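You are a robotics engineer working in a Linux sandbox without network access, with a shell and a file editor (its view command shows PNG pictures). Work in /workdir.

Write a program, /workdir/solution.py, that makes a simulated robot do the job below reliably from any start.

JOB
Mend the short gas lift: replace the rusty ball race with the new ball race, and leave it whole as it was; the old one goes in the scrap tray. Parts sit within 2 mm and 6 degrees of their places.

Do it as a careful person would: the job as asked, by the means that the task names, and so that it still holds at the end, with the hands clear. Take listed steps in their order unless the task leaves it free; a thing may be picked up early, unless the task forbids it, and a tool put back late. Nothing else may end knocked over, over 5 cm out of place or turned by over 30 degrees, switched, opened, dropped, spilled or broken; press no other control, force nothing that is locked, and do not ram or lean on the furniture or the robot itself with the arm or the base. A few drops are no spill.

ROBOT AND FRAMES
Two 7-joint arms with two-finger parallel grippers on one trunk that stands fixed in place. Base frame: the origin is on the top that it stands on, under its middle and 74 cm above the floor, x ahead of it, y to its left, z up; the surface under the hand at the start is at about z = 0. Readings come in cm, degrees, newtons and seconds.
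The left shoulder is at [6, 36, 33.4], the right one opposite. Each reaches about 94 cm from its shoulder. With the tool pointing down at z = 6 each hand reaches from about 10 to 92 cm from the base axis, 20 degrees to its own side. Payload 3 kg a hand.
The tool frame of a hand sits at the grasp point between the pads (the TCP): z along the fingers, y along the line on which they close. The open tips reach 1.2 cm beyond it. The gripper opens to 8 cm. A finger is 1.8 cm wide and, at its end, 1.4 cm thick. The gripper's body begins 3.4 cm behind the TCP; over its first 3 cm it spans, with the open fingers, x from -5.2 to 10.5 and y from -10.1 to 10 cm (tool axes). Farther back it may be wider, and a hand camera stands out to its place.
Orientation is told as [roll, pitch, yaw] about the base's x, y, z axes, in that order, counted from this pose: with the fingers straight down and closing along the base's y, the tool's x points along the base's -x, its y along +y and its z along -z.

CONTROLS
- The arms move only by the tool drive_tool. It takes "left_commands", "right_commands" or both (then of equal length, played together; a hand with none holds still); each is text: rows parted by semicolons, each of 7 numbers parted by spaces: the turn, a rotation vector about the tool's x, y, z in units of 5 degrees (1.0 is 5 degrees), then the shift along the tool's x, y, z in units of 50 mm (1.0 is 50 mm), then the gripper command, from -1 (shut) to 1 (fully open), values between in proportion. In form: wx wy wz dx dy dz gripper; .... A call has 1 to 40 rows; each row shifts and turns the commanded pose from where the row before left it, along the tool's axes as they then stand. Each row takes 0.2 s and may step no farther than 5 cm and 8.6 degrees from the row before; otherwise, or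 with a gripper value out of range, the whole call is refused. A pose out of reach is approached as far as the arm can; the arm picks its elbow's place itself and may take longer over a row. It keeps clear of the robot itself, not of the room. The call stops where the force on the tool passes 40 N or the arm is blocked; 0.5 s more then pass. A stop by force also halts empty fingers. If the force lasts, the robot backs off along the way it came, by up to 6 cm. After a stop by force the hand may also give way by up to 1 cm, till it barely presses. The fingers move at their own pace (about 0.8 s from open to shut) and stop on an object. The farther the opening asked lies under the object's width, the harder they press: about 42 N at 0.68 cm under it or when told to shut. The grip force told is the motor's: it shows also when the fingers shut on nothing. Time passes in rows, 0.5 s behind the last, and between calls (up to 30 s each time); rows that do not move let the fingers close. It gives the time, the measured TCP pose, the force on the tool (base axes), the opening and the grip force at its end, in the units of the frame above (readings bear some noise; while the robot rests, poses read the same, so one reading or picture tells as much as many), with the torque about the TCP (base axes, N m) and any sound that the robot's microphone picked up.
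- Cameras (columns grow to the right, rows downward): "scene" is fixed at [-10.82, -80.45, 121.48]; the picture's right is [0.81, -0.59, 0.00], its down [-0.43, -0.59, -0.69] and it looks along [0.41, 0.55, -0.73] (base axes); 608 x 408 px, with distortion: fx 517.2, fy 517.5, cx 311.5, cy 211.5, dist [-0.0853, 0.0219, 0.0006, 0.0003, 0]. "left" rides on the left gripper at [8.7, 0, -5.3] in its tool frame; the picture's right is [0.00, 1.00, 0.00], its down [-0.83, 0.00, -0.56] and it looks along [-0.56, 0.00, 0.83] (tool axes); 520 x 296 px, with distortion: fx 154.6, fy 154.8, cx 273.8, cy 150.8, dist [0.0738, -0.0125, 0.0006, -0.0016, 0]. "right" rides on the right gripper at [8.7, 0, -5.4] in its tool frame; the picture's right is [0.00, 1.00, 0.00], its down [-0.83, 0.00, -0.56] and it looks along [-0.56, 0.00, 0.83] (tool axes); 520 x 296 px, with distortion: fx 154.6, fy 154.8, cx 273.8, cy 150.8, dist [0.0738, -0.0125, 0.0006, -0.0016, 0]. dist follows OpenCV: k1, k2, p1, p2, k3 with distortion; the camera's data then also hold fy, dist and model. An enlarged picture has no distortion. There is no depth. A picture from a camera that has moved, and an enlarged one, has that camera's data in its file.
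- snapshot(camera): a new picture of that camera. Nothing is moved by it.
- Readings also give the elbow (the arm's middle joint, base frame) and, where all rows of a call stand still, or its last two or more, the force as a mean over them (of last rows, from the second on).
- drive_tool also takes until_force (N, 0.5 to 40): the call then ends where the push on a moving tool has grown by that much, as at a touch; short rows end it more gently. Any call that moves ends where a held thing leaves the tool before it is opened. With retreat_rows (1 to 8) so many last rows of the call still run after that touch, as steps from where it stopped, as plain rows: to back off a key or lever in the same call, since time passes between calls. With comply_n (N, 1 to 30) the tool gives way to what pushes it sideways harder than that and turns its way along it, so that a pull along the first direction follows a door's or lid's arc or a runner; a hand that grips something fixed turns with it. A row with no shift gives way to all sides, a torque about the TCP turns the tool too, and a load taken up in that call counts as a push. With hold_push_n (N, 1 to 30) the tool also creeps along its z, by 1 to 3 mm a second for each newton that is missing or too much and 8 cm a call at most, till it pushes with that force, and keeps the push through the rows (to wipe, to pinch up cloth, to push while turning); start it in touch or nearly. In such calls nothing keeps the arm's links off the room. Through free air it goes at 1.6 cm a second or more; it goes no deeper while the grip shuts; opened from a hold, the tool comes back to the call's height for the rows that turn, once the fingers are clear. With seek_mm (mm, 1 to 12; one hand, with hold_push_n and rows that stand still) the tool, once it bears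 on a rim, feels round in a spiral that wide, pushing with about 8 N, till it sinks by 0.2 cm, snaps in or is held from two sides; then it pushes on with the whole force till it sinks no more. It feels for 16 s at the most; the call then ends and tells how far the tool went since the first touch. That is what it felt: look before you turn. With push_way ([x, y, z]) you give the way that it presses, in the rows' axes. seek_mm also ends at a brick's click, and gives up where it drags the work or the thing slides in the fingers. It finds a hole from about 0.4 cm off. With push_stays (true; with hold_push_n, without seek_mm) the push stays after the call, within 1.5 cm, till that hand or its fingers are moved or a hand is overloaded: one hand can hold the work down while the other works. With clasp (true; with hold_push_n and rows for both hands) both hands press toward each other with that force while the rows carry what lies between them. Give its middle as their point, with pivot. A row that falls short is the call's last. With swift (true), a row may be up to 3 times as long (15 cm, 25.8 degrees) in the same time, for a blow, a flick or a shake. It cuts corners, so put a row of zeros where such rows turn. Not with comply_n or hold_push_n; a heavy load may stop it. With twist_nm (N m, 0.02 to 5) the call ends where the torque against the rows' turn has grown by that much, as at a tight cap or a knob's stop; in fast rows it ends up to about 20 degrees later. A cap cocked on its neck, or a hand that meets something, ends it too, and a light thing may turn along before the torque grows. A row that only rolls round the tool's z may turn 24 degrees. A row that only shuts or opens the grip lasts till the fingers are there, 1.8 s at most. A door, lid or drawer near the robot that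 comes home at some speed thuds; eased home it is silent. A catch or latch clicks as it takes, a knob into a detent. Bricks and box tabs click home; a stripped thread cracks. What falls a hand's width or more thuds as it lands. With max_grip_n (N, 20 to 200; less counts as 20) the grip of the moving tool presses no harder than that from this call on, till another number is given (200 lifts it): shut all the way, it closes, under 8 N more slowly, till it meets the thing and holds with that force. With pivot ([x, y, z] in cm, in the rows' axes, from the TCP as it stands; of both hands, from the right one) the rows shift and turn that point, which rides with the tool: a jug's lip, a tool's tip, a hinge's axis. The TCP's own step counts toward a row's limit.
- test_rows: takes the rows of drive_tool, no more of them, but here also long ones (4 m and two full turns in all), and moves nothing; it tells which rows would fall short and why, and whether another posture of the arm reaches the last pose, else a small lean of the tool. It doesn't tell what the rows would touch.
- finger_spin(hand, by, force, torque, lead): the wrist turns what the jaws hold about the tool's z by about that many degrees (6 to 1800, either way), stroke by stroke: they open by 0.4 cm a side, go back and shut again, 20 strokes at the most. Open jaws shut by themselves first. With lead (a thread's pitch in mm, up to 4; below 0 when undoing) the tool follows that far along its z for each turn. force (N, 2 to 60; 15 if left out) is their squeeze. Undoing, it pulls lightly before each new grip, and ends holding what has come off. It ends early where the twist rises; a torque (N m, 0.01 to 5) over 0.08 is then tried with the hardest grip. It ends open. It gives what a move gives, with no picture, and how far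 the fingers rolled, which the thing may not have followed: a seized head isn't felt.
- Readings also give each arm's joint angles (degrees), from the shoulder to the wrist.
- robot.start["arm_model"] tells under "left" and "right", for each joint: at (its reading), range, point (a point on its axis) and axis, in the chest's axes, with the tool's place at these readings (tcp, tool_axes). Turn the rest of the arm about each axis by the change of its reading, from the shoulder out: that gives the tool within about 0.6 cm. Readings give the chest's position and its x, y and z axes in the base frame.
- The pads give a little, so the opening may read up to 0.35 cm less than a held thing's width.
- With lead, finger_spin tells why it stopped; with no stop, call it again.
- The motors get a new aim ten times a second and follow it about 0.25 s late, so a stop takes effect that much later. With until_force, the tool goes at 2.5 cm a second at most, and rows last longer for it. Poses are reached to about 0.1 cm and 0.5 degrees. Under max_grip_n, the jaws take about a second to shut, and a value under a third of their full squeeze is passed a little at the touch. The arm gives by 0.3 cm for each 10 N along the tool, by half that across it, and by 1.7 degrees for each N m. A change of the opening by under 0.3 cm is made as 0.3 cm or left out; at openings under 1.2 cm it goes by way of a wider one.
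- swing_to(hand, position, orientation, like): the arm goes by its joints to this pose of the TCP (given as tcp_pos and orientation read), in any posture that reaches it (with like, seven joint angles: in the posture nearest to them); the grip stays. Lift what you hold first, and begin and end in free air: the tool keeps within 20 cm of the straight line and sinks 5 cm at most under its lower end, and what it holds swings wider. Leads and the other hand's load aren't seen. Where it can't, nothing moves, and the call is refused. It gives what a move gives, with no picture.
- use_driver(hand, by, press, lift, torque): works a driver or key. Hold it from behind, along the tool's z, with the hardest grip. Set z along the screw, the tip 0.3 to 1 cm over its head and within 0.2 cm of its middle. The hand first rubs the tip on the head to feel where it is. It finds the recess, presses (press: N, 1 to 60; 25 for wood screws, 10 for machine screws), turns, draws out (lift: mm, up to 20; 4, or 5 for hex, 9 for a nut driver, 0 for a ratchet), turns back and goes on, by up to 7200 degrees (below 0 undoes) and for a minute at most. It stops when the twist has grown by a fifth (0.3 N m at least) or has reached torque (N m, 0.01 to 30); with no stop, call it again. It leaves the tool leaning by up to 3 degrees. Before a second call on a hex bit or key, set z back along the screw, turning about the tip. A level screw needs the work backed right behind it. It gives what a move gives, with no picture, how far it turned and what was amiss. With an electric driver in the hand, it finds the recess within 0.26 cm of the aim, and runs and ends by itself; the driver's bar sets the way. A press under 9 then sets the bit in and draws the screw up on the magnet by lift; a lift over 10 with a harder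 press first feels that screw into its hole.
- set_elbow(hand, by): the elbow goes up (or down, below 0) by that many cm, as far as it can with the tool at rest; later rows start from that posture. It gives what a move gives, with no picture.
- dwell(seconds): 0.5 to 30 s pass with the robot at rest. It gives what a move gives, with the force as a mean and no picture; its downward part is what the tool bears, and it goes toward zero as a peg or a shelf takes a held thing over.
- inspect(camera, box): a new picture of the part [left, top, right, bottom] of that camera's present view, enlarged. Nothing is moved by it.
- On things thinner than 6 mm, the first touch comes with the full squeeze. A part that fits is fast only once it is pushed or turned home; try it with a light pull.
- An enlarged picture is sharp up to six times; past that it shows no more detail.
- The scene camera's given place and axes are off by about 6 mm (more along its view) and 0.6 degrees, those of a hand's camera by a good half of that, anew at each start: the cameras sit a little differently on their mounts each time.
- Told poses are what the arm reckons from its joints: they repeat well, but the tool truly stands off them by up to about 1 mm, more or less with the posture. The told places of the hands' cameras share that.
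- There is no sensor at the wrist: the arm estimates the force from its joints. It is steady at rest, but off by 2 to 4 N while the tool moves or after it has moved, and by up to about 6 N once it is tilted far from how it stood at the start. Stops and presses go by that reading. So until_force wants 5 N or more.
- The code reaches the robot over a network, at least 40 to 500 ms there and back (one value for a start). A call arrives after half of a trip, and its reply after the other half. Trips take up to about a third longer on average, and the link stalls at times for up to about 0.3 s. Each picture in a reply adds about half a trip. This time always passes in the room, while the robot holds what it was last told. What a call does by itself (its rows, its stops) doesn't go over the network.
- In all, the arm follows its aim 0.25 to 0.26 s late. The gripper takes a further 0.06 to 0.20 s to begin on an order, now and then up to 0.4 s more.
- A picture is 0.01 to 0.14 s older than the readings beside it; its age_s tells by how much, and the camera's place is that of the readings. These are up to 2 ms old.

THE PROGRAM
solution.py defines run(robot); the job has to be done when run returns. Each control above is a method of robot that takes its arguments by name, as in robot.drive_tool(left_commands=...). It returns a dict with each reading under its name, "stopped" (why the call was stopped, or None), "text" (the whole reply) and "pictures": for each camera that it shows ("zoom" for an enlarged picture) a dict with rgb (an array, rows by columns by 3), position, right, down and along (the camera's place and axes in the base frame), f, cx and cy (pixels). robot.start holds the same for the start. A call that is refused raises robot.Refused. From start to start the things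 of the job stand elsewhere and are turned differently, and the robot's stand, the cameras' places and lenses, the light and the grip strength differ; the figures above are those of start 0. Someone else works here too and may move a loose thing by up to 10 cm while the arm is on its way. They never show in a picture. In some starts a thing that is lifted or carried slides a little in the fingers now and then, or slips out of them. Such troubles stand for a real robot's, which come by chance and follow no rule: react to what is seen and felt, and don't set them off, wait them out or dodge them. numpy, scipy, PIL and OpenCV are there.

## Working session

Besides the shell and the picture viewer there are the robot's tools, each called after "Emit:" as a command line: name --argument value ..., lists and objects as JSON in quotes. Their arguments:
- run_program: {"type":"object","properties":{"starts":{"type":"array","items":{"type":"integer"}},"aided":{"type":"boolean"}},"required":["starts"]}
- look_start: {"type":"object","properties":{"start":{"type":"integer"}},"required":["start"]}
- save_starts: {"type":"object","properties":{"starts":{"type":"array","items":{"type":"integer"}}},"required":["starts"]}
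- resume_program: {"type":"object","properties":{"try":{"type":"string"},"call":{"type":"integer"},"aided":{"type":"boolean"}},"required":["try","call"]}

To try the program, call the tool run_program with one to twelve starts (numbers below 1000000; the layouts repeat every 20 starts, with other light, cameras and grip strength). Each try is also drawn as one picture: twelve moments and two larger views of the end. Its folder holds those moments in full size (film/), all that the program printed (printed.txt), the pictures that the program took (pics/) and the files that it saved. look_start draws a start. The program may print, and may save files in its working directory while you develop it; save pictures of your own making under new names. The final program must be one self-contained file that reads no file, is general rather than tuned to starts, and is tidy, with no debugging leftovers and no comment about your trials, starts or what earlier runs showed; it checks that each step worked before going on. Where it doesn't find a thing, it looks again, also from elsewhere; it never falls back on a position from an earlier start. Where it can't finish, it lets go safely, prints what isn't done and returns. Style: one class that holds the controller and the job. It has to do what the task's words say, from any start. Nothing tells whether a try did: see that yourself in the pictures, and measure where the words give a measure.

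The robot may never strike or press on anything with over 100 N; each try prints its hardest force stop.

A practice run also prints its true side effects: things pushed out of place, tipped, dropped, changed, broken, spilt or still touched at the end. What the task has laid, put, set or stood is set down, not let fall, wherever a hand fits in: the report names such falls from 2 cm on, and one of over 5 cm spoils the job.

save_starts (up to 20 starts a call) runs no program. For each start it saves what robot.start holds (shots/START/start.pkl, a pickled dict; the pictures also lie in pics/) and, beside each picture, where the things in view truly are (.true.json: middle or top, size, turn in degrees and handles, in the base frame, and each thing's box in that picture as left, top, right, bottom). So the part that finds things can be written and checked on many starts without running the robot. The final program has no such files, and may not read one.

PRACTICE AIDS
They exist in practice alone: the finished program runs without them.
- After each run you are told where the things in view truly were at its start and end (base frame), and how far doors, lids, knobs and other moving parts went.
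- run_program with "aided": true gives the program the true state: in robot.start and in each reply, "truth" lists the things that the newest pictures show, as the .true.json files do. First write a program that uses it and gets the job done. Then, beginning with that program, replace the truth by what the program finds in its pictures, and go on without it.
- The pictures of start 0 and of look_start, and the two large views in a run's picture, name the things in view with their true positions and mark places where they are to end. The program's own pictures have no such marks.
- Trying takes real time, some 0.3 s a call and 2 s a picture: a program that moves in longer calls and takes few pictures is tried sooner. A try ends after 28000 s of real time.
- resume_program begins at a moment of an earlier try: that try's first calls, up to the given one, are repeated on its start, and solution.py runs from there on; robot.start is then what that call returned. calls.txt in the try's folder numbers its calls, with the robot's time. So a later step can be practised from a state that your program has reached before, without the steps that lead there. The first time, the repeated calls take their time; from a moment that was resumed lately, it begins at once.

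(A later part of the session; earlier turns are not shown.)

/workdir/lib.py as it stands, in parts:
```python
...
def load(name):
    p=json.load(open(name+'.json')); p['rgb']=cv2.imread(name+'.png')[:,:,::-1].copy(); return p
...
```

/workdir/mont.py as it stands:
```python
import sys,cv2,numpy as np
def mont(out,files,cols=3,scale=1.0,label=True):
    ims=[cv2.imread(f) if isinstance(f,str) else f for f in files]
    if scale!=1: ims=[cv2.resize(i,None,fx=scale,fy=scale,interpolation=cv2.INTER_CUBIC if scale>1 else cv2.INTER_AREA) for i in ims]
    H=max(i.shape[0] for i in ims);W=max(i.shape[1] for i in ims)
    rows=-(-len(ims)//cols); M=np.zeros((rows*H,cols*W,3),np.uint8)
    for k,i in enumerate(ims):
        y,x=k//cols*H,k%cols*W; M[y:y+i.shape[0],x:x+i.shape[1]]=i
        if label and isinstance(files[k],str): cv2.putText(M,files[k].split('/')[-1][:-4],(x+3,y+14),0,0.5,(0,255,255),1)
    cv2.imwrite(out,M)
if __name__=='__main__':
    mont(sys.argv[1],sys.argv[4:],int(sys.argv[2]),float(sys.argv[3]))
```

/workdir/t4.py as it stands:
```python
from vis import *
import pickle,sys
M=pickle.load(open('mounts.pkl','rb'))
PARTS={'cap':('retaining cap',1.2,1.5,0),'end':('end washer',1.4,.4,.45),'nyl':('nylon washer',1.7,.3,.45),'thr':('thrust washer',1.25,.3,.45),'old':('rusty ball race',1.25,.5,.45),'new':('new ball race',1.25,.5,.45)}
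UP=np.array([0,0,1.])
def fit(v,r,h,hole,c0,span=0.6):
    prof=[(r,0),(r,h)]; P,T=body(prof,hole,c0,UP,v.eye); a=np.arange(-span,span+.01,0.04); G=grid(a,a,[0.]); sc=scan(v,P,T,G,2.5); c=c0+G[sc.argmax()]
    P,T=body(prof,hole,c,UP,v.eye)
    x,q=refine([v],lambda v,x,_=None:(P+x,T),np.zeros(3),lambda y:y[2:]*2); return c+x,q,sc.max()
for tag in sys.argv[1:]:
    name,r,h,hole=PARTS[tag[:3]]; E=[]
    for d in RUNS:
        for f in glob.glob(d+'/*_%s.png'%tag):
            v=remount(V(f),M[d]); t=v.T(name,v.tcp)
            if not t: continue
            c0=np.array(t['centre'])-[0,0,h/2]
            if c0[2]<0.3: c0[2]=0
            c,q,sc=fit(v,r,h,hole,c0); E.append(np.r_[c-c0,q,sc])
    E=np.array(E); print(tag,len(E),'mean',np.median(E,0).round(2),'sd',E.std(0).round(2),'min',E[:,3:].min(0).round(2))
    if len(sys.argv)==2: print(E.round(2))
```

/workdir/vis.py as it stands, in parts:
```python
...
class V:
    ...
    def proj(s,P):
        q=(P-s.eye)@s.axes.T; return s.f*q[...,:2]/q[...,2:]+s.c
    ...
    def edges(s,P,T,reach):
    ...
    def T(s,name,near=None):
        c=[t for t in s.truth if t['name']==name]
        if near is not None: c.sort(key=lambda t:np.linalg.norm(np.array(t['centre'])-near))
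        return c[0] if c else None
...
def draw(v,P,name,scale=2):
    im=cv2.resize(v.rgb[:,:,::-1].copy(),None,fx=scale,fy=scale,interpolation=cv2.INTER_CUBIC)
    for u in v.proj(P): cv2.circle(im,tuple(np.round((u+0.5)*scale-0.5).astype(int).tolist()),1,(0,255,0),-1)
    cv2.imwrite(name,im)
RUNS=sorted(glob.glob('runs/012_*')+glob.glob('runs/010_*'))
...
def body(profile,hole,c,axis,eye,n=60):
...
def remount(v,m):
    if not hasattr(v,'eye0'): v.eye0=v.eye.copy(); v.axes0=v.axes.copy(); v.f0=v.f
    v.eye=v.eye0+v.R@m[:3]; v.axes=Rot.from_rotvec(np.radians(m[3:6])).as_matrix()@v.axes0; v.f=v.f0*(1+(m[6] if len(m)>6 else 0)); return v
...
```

View /workdir/v/m1.png

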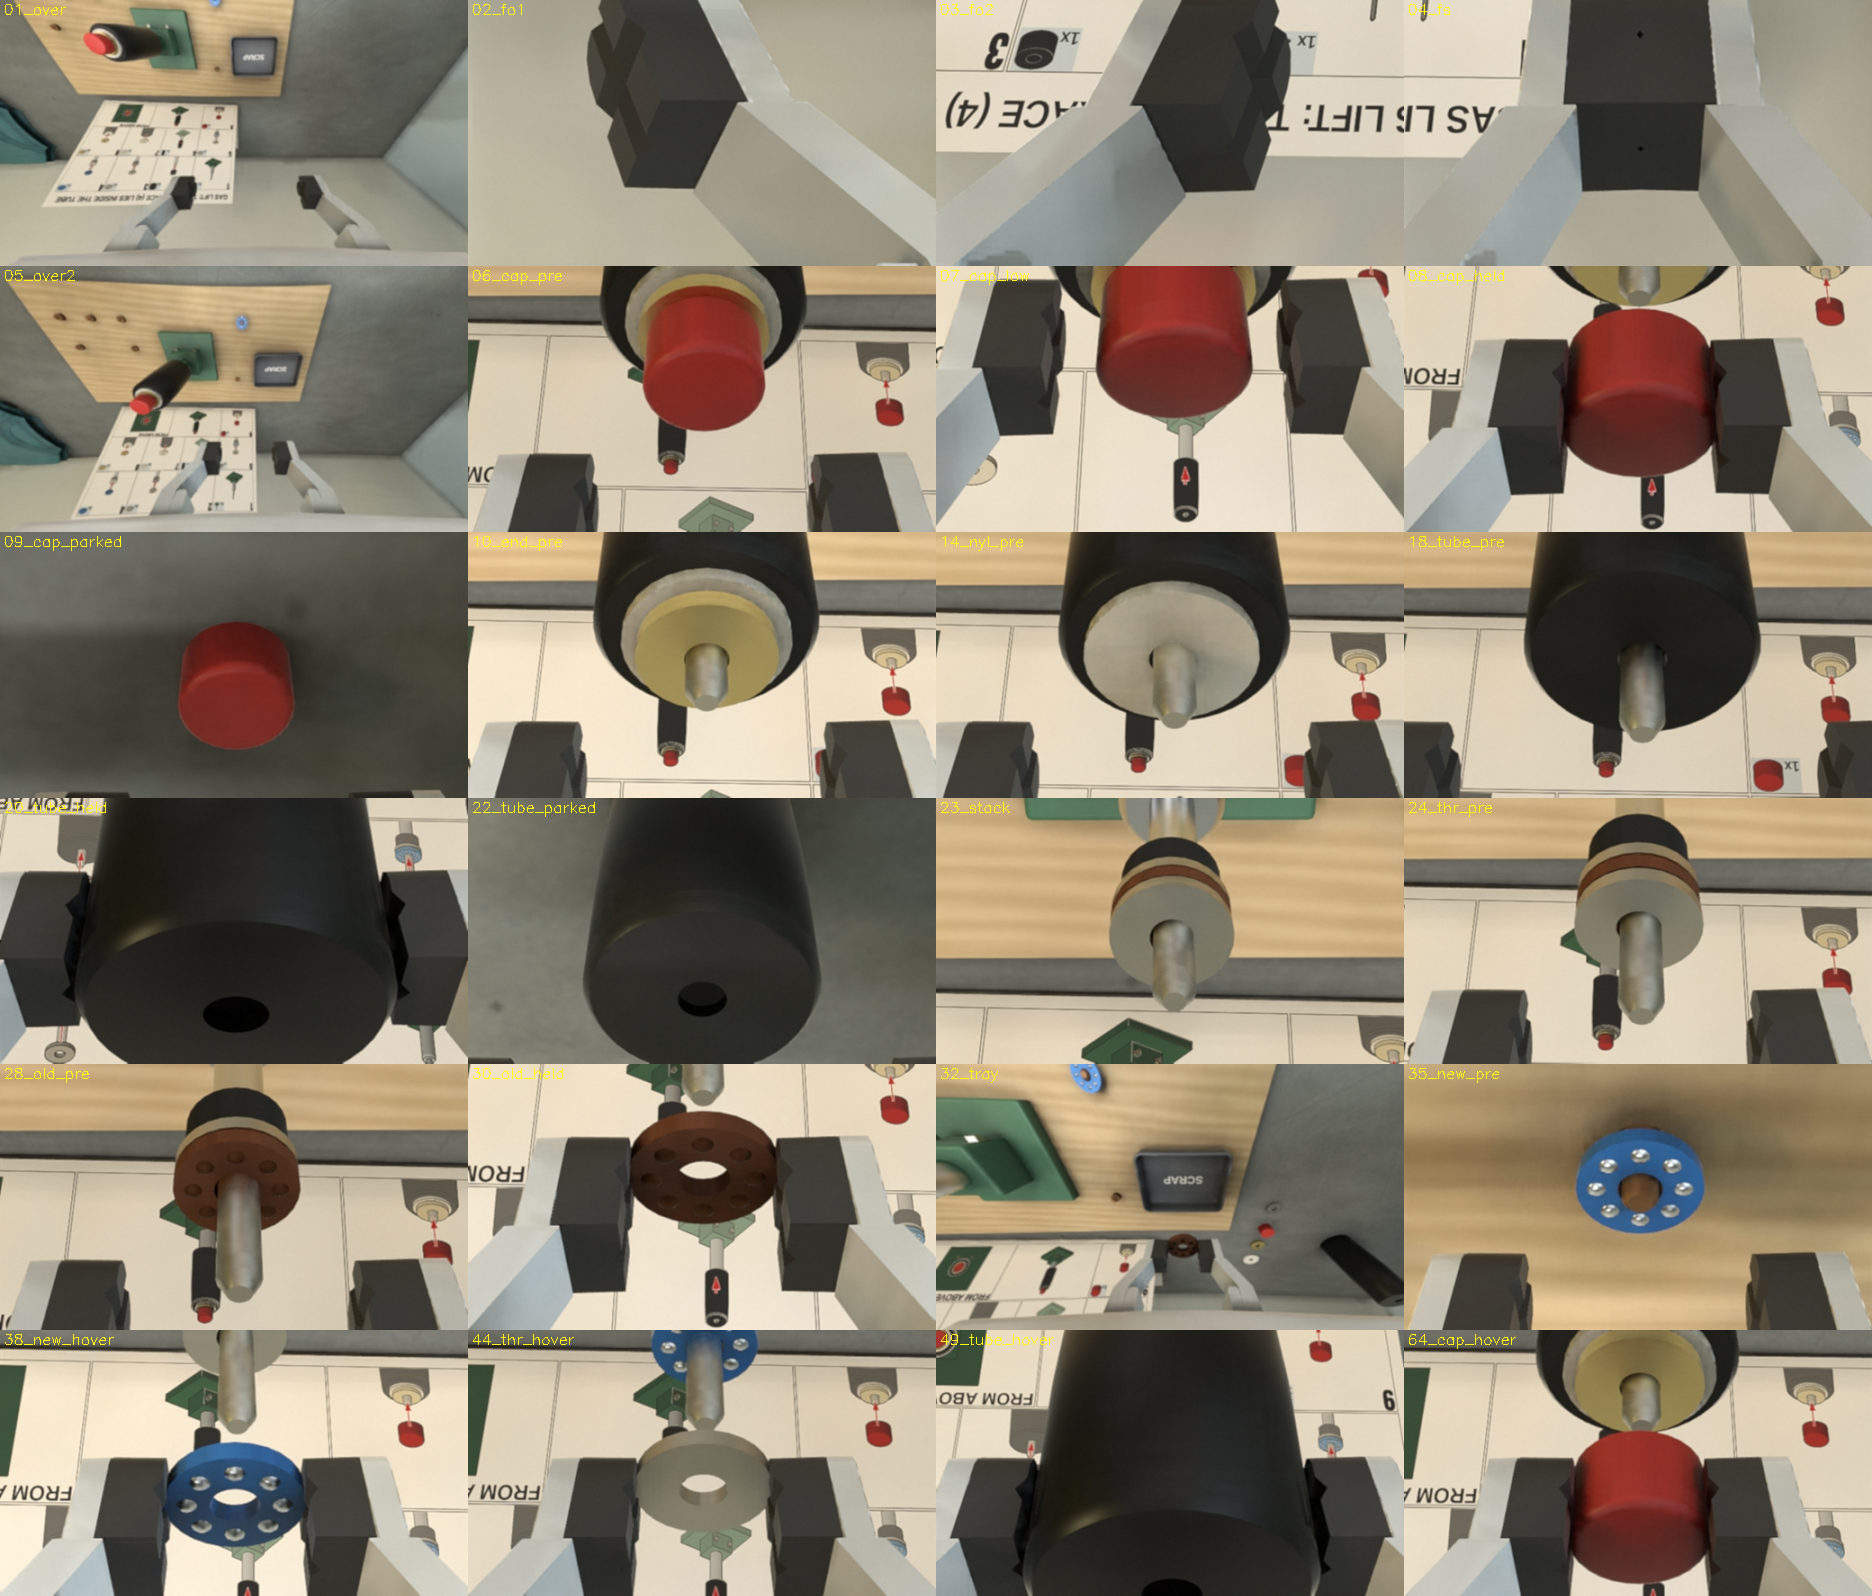

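```bash
cd /workdir && python3 -c "
import pickle,numpy as np
M=pickle.load(open('mounts.pkl','rb'))
for k,v in M.items(): print(k,v.round(2))
print(np.mean(list(M.values()),0).round(2))
" && time python3 t4.py end_pre end_low end_held end_parked endb_pre nyl_pre nyl_held nyl_parked nylb_pre thr_pre thr_held thr_parked thr_far; cat runs/012_start2/10_end_pre.json | head -c 2500
```

```text
runs/010_start0 [-0.27  0.24  0.92 -0.15  0.32  0.14]
runs/010_start1 [-0.1   0.29  0.58 -0.2  -0.05  0.07]
runs/010_start14 [-0.44  0.12  0.58  0.22 -0.08 -0.  ]
runs/012_start10 [-0.32 -0.12 -0.02  0.59  0.22 -0.06]
runs/012_start11 [-0.16  0.03  0.13  0.17 -0.27  0.67]
runs/012_start12 [ 0.09 -0.01  0.03  0.61 -0.25  0.47]
runs/012_start13 [-0.45 -0.22  0.17  0.11 -0.23  0.15]
runs/012_start2 [ 0.42 -0.13 -0.63 -0.11 -0.22 -0.07]
runs/012_start3 [-0.36 -0.13  0.4   0.14 -0.21  0.42]
runs/012_start4 [-0.18  0.24  0.37  0.88  0.09 -0.35]
runs/012_start5 [ 0.18 -0.19  0.09  0.59  0.14 -0.01]
runs/012_start6 [ 0.18  0.39 -0.42  0.54  0.5  -0.19]
runs/012_start7 [-0.64 -0.03  0.66  0.06  0.28  0.27]
runs/012_start8 [-0.1   0.29  0.01  0.41 -0.01  0.25]
runs/012_start9 [ 0.1   0.15  0.59  0.29 -0.17  0.15]
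[-0.14  0.06  0.23  0.28  0.    0.13]
end_pre 15 mean [ 0.28  0.01 -0.24  0.84  0.48] sd [0.04 0.04 0.03 0.02 0.06] min [0.79 0.37]
end_low 15 mean [ 0.26 -0.01 -0.24  0.81  0.34] sd [0.04 0.04 0.03 0.03 0.06] min [0.73 0.26]
end_held 15 mean [ 0.25  0.01 -0.2   0.81  0.39] sd [0.05 0.04 0.05 0.03 0.06] min [0.76 0.29]
end_parked 15 mean [ 0.25 -0.   -0.18  0.97  0.7 ] sd [0.06 0.07 0.03 0.01 0.06] min [0.95 0.57]
endb_pre 9 mean [ 0.26  0.01 -0.17  1.    0.62] sd [0.04 0.05 0.03 0.01 0.07] min [0.97 0.53]
nyl_pre 15 mean [ 0.26 -0.01 -0.17  0.81  0.57] sd [0.05 0.04 0.04 0.03 0.03] min [0.76 0.52]
nyl_held 15 mean [ 0.29  0.01 -0.21  0.79  0.35] sd [0.06 0.04 0.04 0.03 0.05] min [0.73 0.27]
nyl_parked 15 mean [ 0.29  0.   -0.19  0.96  0.69] sd [0.05 0.06 0.03 0.02 0.05] min [0.94 0.56]
nylb_pre 9 mean [ 0.23  0.02 -0.19  0.98  0.58] sd [0.04 0.04 0.02 0.05 0.06] min [0.82 0.51]
thr_pre 8 mean [ 0.27  0.01 -0.17  0.8   0.42] sd [0.05 0.03 0.02 0.01 0.03] min [0.78 0.38]
thr_held 8 mean [ 0.28  0.02 -0.21  0.77  0.36] sd [0.06 0.05 0.04 0.02 0.04] min [0.76 0.29]
thr_parked 8 mean [ 0.25 -0.02 -0.16  0.87  0.59] sd [0.02 0.04 0.03 0.05 0.06] min [0.8  0.52]
thr_far 9 mean [ 0.14 -0.08 -0.13  1.    0.38] sd [0.33 1.   0.79 0.02 0.05] min [0.95 0.24]
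{"position": [23.57, -22.0, 29.61], "right": [-0.0018, 1.0, 0.0014], "down": [0.8269, 0.0007, 0.5623], "along": [0.5623, 0.0021, -0.8269], "f": 734.3, "cx": 258.6, "cy": 3.6, "age_s": 0.036, "tcp": [32.01, -22.01, 24.39], "ori": [0.0, 0.0, 0.1], "w": 4.03, "truth": [{"name": "new ball race", "centre": [24.0, -9.0, 2.0], "size": [2.5, 2.5, 0.5], "yaw": -90.0, "tilt": 0, "foot_top_z": [1.7, 2.2]}, {"name": "outer tube", "centre": [32.0, -22.0, 15.5], "size": [5.0, 5.0, 10.0], "yaw": -90.0, "tilt": 0, "foot_top_z": [10.5, 20.5]}, {"name": "nylon washer", "centre": [32.0, -22.0, 20.6], "size": [3.4, 3.4, 0.3], "yaw": -90.0, "tilt": 0, "foot_top_z": [20.5, 20.8]}, {"name": "end washer", "centre": [32.0, -22.0, 21.0], "size": [2.8, 2.8, 0.4], "yaw": -90.0, "tilt": 0, "foot_top_z": [20.8, 21.2]}, {"name": "retaining cap", "centre": [46.1, 15.9, 0.8], "size": [2.4, 2.4, 1.5], "yaw": -90.0, "tilt": 0, "foot_top_z": [0.0, 1.5]}, {"name": "lift scrap", "top": [35.0, 0.0, 1.3], "size": [11.4, 8.4], "yaw": -90.0}, {"name": "clamped gas spring", "centre": [32.0, -22.0, 11.6], "size": [12.0, 12.0, 21.4], "yaw": -90.0, "tilt": 0, "foot_top_z": [0.9, 22.3]}, {"name": "gas lift kit board", "centre": [32.0, -22.0, 1.3], "size": [62.0, 28.0, 2.5], "yaw": -90.0, "tilt": 0, "foot_top_z": [0.0, 2.5]}, {"name": "gas lift leaflet", "centre": [58.2, -26.4, 13.3], "size": [42.0, 19.3, 26.5], "yaw": -92.0, "tilt": 0, "foot_top_z": [0.0, 26.5]}, {"name": "scrap tray", "centre": [35.0, 0.0, 2.2], "size": [12.0, 9.0, 2.5], "yaw": -90.0, "tilt": 0, "foot_top_z": [0.9, 3.4]}]}
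real	0m7.151s
user	0m6.198s
sys	0m0.549s
```

```bash
cd /workdir && python3 mont.py v/m2.png 4 0.9 $(ls runs/012_start*/05_over2.png runs/010_start*/05_over2.png) runs/010_start1/*lost*.png runs/012_start12/*lost*.png runs/012_start13/*lost*.png 2>&1; ls runs/01[02]*/*lost*.png
```

```text
[ WARN:0@0.113] global loadsave.cpp:275 findDecoder imread_('runs/012_start13/*lost*.png'): can't open/read file: check file path/integrity
Traceback (most recent call last):
  File "/workdir/mont.py", line 12, in <module>
    mont(sys.argv[1],sys.argv[4:],int(sys.argv[2]),float(sys.argv[3]))
    ~~~~^^^^^^^^^^^^^^^^^^^^^^^^^^^^^^^^^^^^^^^^^^^^^^^^^^^^^^^^^^^^^^
  File "/workdir/mont.py", line 4, in mont
    if scale!=1: ims=[cv2.resize(i,None,fx=scale,fy=scale,interpolation=cv2.INTER_CUBIC if scale>1 else cv2.INTER_AREA) for i in ims]
                      ~~~~~~~~~~^^^^^^^^^^^^^^^^^^^^^^^^^^^^^^^^^^^^^^^^^^^^^^^^^^^^^^^^^^^^^^^^^^^^^^^^^^^^^^^^^^^^^^^
cv2.error: OpenCV(4.12.0) /io/opencv/modules/imgproc/src/resize.cpp:4208: error: (-215:Assertion failed) !ssize.empty() in function 'resize'

runs/010_start1/46_lost.png
runs/010_start1/47_lost2.png
runs/012_start12/22_lost.png
runs/012_start12/23_lost2.png
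runs/012_start12/24_lost3.png
runs/012_start6/42_lost.png
runs/012_start6/43_lost2.png
runs/012_start6/44_lost3.png
```

```bash
cd /workdir && python3 mont.py v/m2.png 4 0.9 $(ls runs/012_start*/05_over2.png runs/010_start*/05_over2.png) runs/010_start1/47_lost2.png runs/012_start12/24_lost3.png runs/012_start6/44_lost3.png runs/012_start6/43_lost2.png runs/012_start9/*thr_far.png; grep -B7 -A3 "w 0\.\|w -0" runs/012_start6/printed.txt | cut -c1-220 | tail -22; grep -B5 -A3 "left the tool" runs/012_start12/printed.txt runs/010_start1/printed.txt | cut -c1-250
```

```text
t=198.2 swing [50.  31.  28.2] [50.01, 30.96, 28.23] [0.1, -0.3, -0.1] F [-2.2, 1.3, 1.4] w 6.47 0.0 
   THRUST [([50.1, 29.9, 0.2], 180)]
t=201.5 move [50.1 29.9  3.5] [50.29, 30.01, 6.16] [0.1, -0.3, -0.2] F [-0.2, 1.8, -2.2] w 3.67 0.1 stopped in row 10 (left hand): the force on the tool passed its limit at 91 N (the readings are from after the stop); th
   SEEN ([50.2, 29.9, 0.2], 180)
t=203.2 move [50.29 30.01  1.84] [50.39, 29.99, 6.11] [0.1, -0.8, -0.1] F [-1.4, 1.7, -1.1] w 3.67 0.1 stopped in row 2 (left hand): the force on the tool passed its limit at 45 N (the readings are from after the stop); 
t=205.9 move [50.39 29.99  1.24] [50.74, 29.94, 5.32] [0.3, -4.6, 0.1] F [-0.2, 1.8, 1.0] w 3.67 0.0 stopped in row 10 (left hand): the force on the tool passed its limit at 46 N (the readings are from after the stop); t
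t=207.9 move [50.74 29.94  5.32] [50.76, 29.94, 5.32] [0.0, -4.1, 0.2] F [-3.5, 0.2, 4.4] w 0.0 25.9 
   HELD gripped thrust washer [-0.56 -0.04 -5.12] 180 w 0.0 thr [0.2]
   T new ball race [32.0, -22.0, 19.7] [2.5, 2.5, 0.5] tilt 0 [19.4, 19.9]
   T thrust washer [50.2, 29.9, 0.2] [2.5, 2.5, 0.3] tilt 180 [0.0, 0.3]
   T outer tube [54.6, 31.4, 5.0] [5.0, 5.0, 10.0] tilt 0 [0.0, 10.0]
   T nylon washer [55.9, 16.1, 0.2] [3.4, 3.4, 0.3] tilt 0 [0.0, 0.3]
   T end washer [51.0, 15.9, 0.2] [2.8, 2.8, 0.4] tilt 0 [0.0, 0.4]
   T retaining cap [46.0, 16.1, 0.8] [2.4, 2.4, 1.5] tilt 0 [0.0, 1.5]
   T lift scrap [35.0, 0.0, 1.3] [11.4, 8.4] tilt None None
   T scrap tray [35.0, 0.0, 2.2] [12.0, 9.0, 2.5] tilt 0 [0.9, 3.4]
LOST thrust washer
t=212.5 move [50.74 29.94 10.32] [50.36, 30.0, 10.21] [0.0, -3.8, 0.1] F [-2.6, 2.3, 1.1] w 0.0 26.1 
t=216.1 swing [38. -7. 42.] [38.02, -6.98, 41.99] [0.1, 0.1, 0.0] F [-0.4, 0.8, -0.7] w 0.0 26.7 



runs/012_start12/printed.txt-   HELD gripped outer tube [ 0.02 -0.06 -4.08] 0 w 4.78 thr []
runs/012_start12/printed.txt-t=82.0 move [ 32.  -22.   32.7] [32.03, -21.99, 32.71] [0.2, -0.1, -0.2] F [-0.4, 0.0, -3.3] w 4.81 41.5 
runs/012_start12/printed.txt-   HELD lifted outer tube [ 0.07 -0.01 -4.11] 0 w 4.81 thr []
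runs/012_start12/printed.txt-t=83.2 move [ 32.  -22.   36.1] [32.02, -22.0, 36.16] [0.2, -0.1, -0.2] F [-1.6, 0.7, -2.7] w 4.81 41.2 
runs/012_start12/printed.txt-   HELD up outer tube [-0.02  0.   -4.06] 0 w 4.81 thr [19.2, 20.0]
runs/012_start12/printed.txt:t=86.0 swing [50.  31.  36.1] [49.97, 31.11, 36.16] [-0.1, -0.2, -0.1] F [-1.0, -0.1, 1.6] w 0.0 31.7 stopped (left hand): the held thing left the tool; the commanded pose is now the measured one heard: thud
runs/012_start12/printed.txt-   HELD swung outer tube [-11.67  20.09 -32.66] 81 w 0.0 thr [19.2, 20.0]
runs/012_start12/printed.txt-   T rubber bumper [32.0, -22.0, 18.5] [2.2, 2.2, 1.2] tilt 0 [17.9, 19.1]
runs/012_start12/printed.txt-   T thrust washer [32.0, -22.0, 19.2] [2.5, 2.5, 0.3] tilt 0 [19.1, 19.4]
--
runs/010_start1/printed.txt-   HELD gripped outer tube [ 0.12 -0.05 -4.09] 0 w 4.79 thr [20.0]
runs/010_start1/printed.txt-t=230.2 move [50.  31.  11.1] [50.0, 31.02, 11.12] [0.0, 0.0, 0.0] F [-1.7, -1.7, -1.4] w 4.79 38.4 
runs/010_start1/printed.txt-   HELD lifted outer tube [ 0.1  -0.02 -4.12] 0 w 4.79 thr [20.0]
runs/010_start1/printed.txt-t=233.1 move [50.  31.  36.1] [49.95, 30.98, 36.11] [0.0, 0.1, 0.0] F [0.5, -2.0, -2.1] w 4.79 38.8 
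runs/010_start1/printed.txt-   HELD up outer tube [ 0.05  0.02 -4.11] 0 w 4.79 thr [20.0]
runs/010_start1/printed.txt:t=235.3 swing [ 32.  -22.   36.1] [44.27, -8.08, 37.33] [0.3, 0.3, 0.0] F [-2.7, -2.0, 0.8] w 0.0 0.1 stopped (left hand): the held thing left the tool; the commanded pose is now the measured one heard: thud
runs/010_start1/printed.txt-   HELD swung outer tube [ -0.67  -8.72 -33.93] 90 w 0.0 thr [20.0]
runs/010_start1/printed.txt-   T rubber bumper [32.0, -22.0, 18.5] [2.2, 2.2, 1.2] tilt 0 [17.9, 19.1]
runs/010_start1/printed.txt-   T thrust washer [32.0, -22.0, 19.2] [2.5, 2.5, 0.3] tilt 0 [19.1, 19.4]
```

View /workdir/v/m2.png

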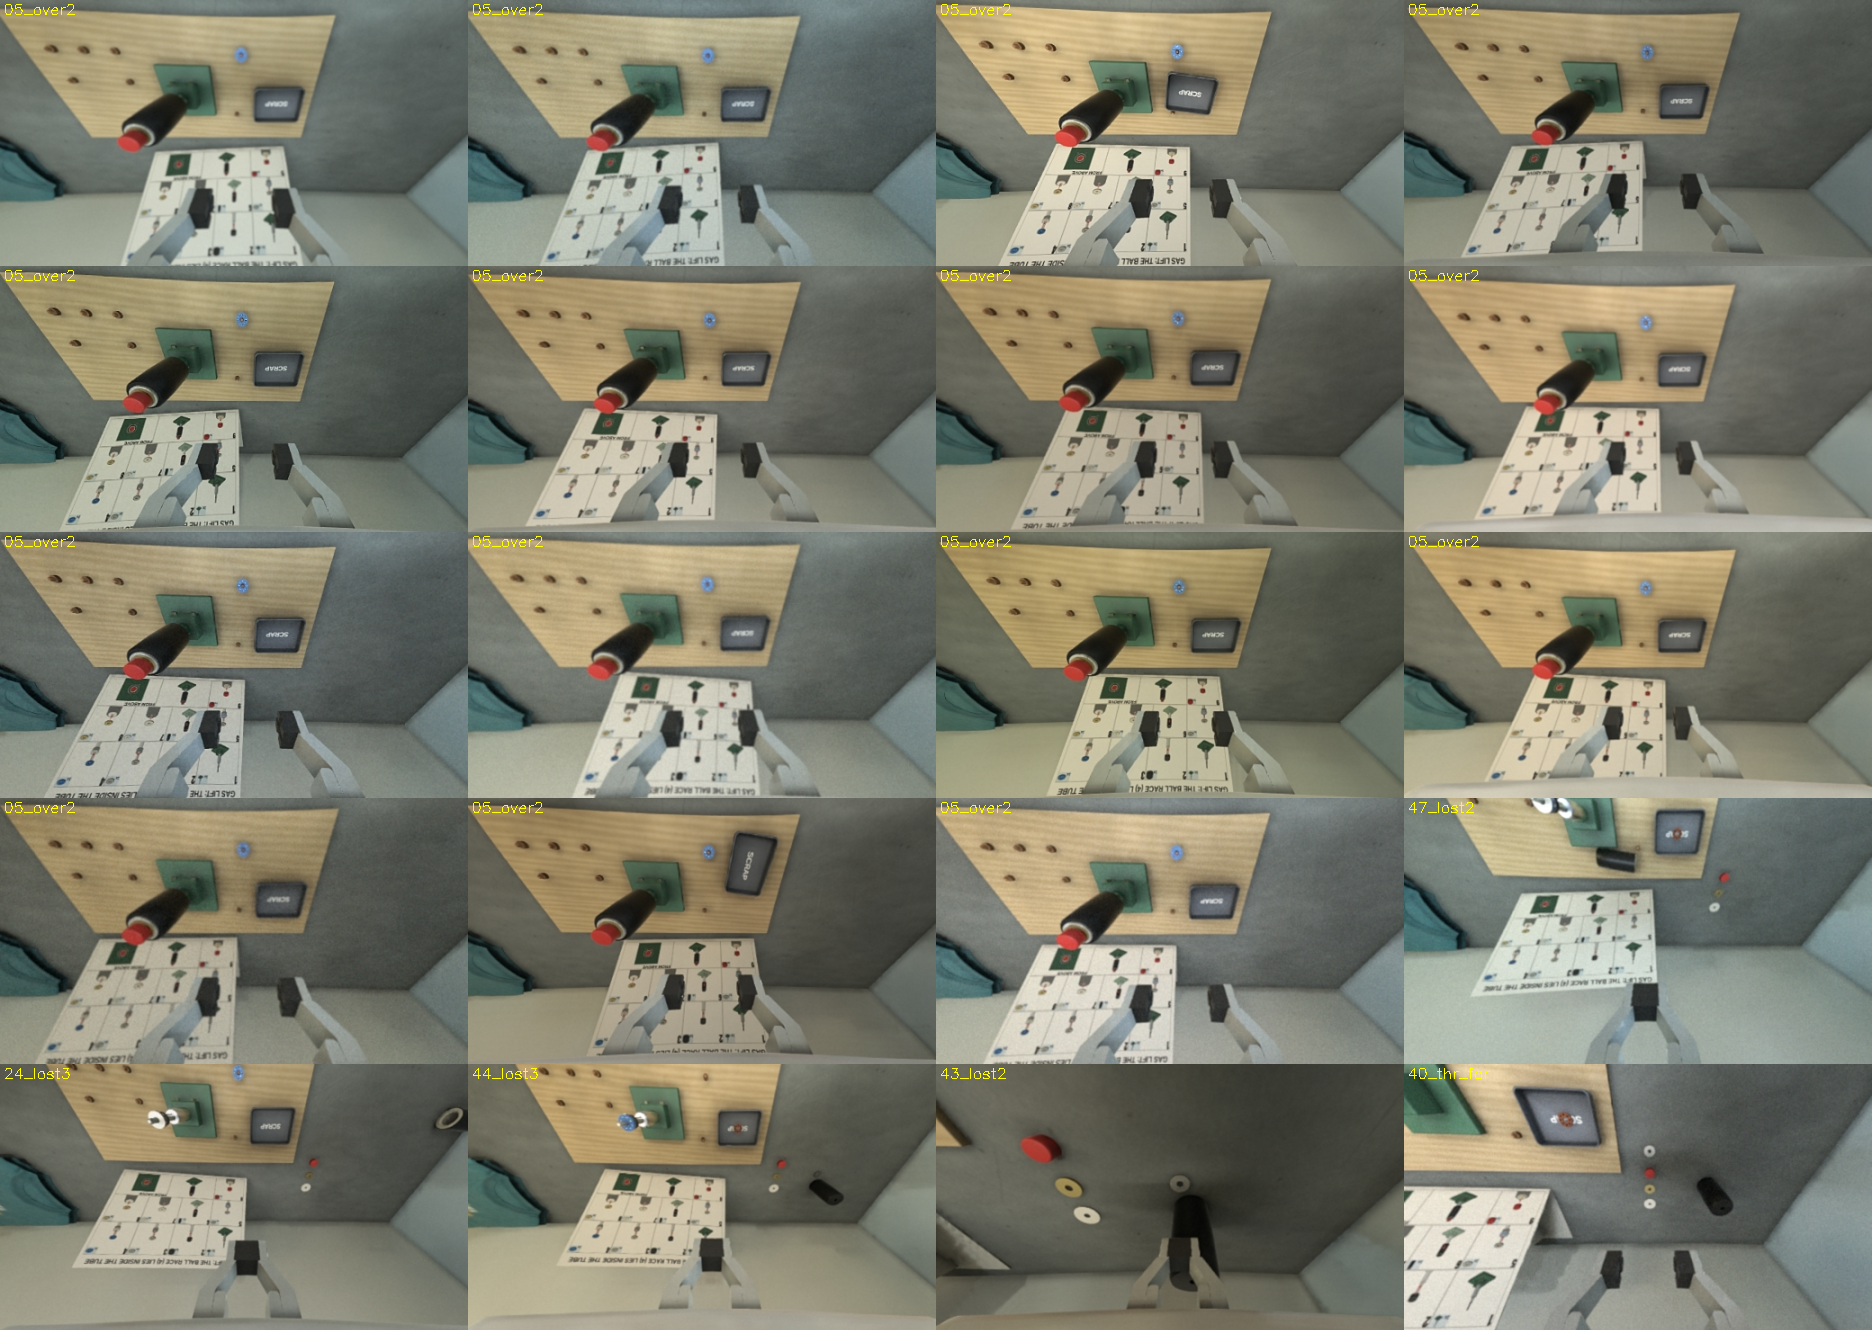

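```bash
cd /workdir && cat > t5.py <<'EOF'
from vis import *
import pickle,sys
from mont import mont
M=pickle.load(open('mounts.pkl','rb'))
for k in M: M[k]=M[k]+[0.26,0,-0.19,0,0,0]
UP=np.array([0,0,1.])
P={'cap':('retaining cap',[(1.2,0),(1.2,1.3),(1.14,1.44),(1.0,1.5)],0,1.5),'tub':('outer tube',[(2.5,0),(2.5,9.0),(2.3,10)],.45,10),'old':('rusty ball race',[(1.25,.05),(1.25,.45)],.45,.5),'new':('new ball race',[(1.25,.05),(1.25,.45)],.45,.5)}
ims=[]
d='runs/012_start4'
for tag in 'cap_pre cap_held capb_pre tube_pre tubec_pre tube_hover old_pre old_held new_pre new_hover new_fitted tube_parked'.split():
    name,prof,hole,h=P[tag[:3]]
    f=glob.glob(d+'/*_%s.png'%tag)[0]; v=remount(V(f),M[d]); t=v.T(name,v.tcp); c=np.array(t['centre']); c[2]=t['foot_top_z'][0]; print(tag,c)
    draw(v,body(prof,hole,c,UP,v.eye)[0],'v/tmp.png',2); ims.append(cv2.imread('v/tmp.png')[:,150:890])
mont('v/m3.png',ims,3,0.85)
EOF
python3 t5.py
```

```text
cap_pre [ 32.  -22.   21.3]
cap_held [ 32.  -22.   23.6]
capb_pre [46. 16.  0.]
tube_pre [ 32.  -22.   10.5]
tubec_pre [50. 31.  0.]
tube_hover [ 32.  -22.   23.6]
old_pre [ 32.  -21.9  19.4]
old_held [ 32.  -21.9  23.6]
new_pre [24.  -9.   1.7]
new_hover [ 32.  -22.   23.7]
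new_fitted [ 32.  -22.   19.4]
tube_parked [50. 31.  0.]
```

View /workdir/v/m3.png

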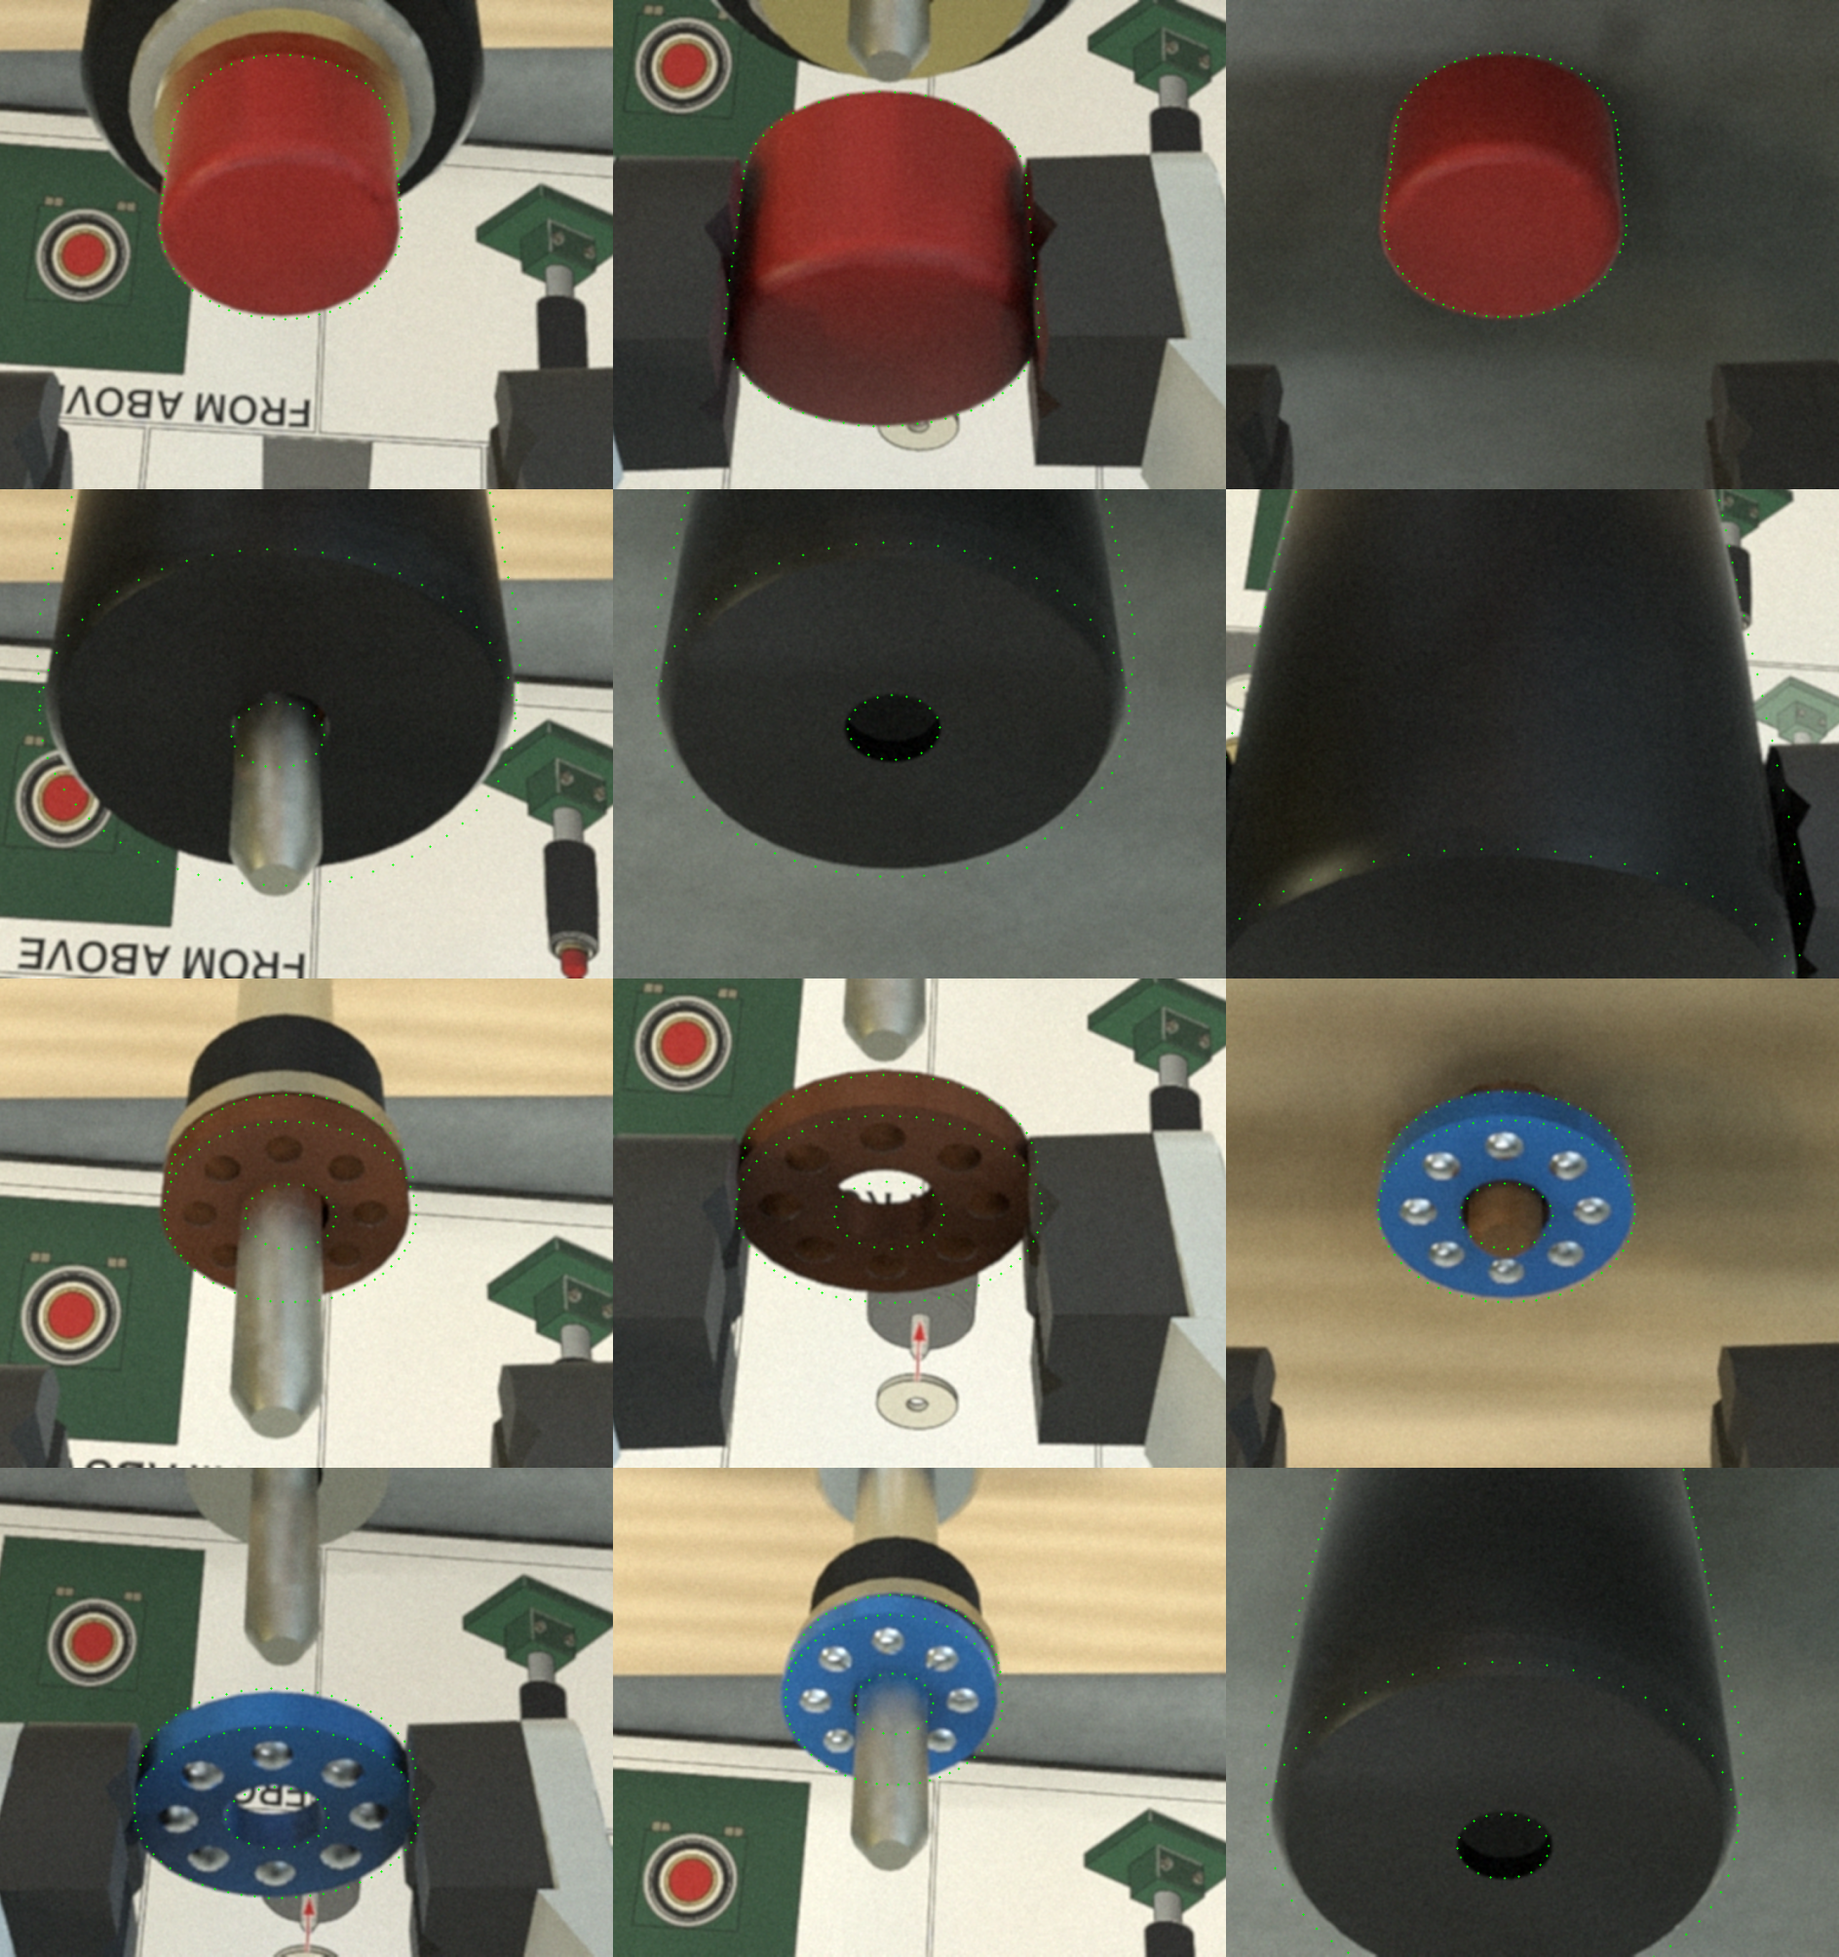

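```bash
cd /workdir && cat > t6.py <<'EOF'
from vis import *
import pickle,sys
from scipy.optimize import minimize
M=pickle.load(open('mounts.pkl','rb'))
for k in M: M[k]=M[k]+[0.26,0,-0.19,0,0,0]
UP=np.array([0,0,1.])
def views(tags,name):
    out=[]
    for d in RUNS[::2]:
        for tag in tags.split():
            for f in glob.glob(d+'/*_%s.png'%tag):
                v=remount(V(f),M[d]); t=v.T(name,v.tcp)
                if t and t['tilt']==0:
                    c=np.array(t['centre']); c[2]=t['foot_top_z'][0]; out.append((v,c))
    return out
def opt(vs,mk,p,sd):
    p=np.array(p,float); cs=[c.copy() for v,c in vs]
    for reach in (6,4,3,2,2):
        A=[];b=[]; n=len(p); N=n+3*len(vs)
        for k,(v,c0) in enumerate(vs):
            def pts(p,c): return body(*mk(p),c,UP,v.eye)
            P,T=pts(p,cs[k]); q,nn,w=v.edges(P,T,reach); r=((v.proj(P)-q)*nn).sum(1); w=np.sqrt(w/(1+(r/(reach/3))**2))
            J=np.zeros((len(P),N)); ok=True
            for j in range(n):
                for e in (1e-4,-1e-4):
                    dp=p.copy(); dp[j]+=e; P2=pts(dp,cs[k])[0]
                    if len(P2)==len(P): J[:,j]=((v.proj(P2)-v.proj(P))*nn).sum(1)/e; break
            for j in range(3): J[:,n+3*k+j]=((v.proj(P+1e-4*np.eye(3)[j])-v.proj(P))*nn).sum(1)/1e-4
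            A.append(J*w[:,None]); b.append(-r*w)
            J=np.zeros((3,N)); J[:,n+3*k:n+3*k+3]=np.eye(3)/0.06; A.append(J*3); b.append((c0-cs[k])/0.06*3)
        J=np.zeros((n,N)); J[:,:n]=np.diag(1/np.array(sd)); A.append(J); b.append(np.zeros(n))
        dx=np.linalg.lstsq(np.concatenate(A),np.concatenate(b),rcond=None)[0]; p+=dx[:n]
        for k in range(len(vs)): cs[k]+=dx[n+3*k:n+3*k+3]
    E=np.array(cs)-[c for v,c in vs]; print(p.round(3),'off',E.mean(0).round(3),E.std(0).round(3))
ring=lambda p:([(p[0],p[1]),(p[0],p[2])],p[3])
opt(views('new_pre new_held new_hover new_fitted','new ball race'),ring,[1.23,.06,.44,.45],[.1]*4)
opt(views('old_pre old_held','rusty ball race'),ring,[1.23,.06,.44,.45],[.1]*4)
opt(views('end_pre end_held end_parked endb_pre','end washer'),ring,[1.4,0,.4,.45],[.1]*4)
opt(views('nyl_pre nyl_held nyl_parked nylb_pre','nylon washer'),ring,[1.7,0,.3,.45],[.1]*4)
opt(views('thr_pre thr_held thr_hover thr_fitted','thrust washer'),ring,[1.25,0,.3,.45],[.1]*4)
opt(views('cap_held capb_pre cap_parked','retaining cap'),lambda p:([(p[0],p[1]),(p[0],p[2]),(p[3],1.5)],0),[1.2,0,1.35,1.05],[.1]*4)
opt(views('tube_pre tubec_pre tube_parked tube_hover','outer tube'),lambda p:([(2.5,0),(p[0],6),(p[1],9.7),(p[2],10)],p[3]),[2.5,2.28,2.2,.45],[.1]*4)
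EOF
python3 t6.py; python3 - <<'EOF'
import json,glob
for f in glob.glob('/workdir/runs/012_start4/*tube_*.json')[:1]: print(f)
EOF
python3 mont.py v/m4.png 2 1.7 runs/012_start4/*tubec_pre.png runs/012_start4/*tube_fitted.png runs/012_start4/*stack_under.png runs/012_start4/*_tray.png
```

```text
[1.246 0.076 0.42  0.443] off [ 0.     0.002 -0.   ] [0.028 0.039 0.026]
[1.247 0.071 0.414 0.447] off [-0.001  0.01   0.   ] [0.022 0.033 0.024]
[ 1.402 -0.012  0.385  0.441] off [ 0.001 -0.003  0.   ] [0.027 0.036 0.022]
[ 1.701 -0.012  0.287  0.44 ] off [-0.     0.001 -0.   ] [0.033 0.029 0.025]
[1.246 0.002 0.308 0.444] off [-0.001  0.015  0.   ] [0.025 0.03  0.028]
[1.198 0.005 1.367 1.07 ] off [-0.004  0.007 -0.008] [0.03  0.04  0.032]
[2.478 2.32  2.151 0.472] off [-0.011  0.008 -0.011] [0.024 0.034 0.02 ]
/workdir/runs/012_start4/19_tube_low.json
```

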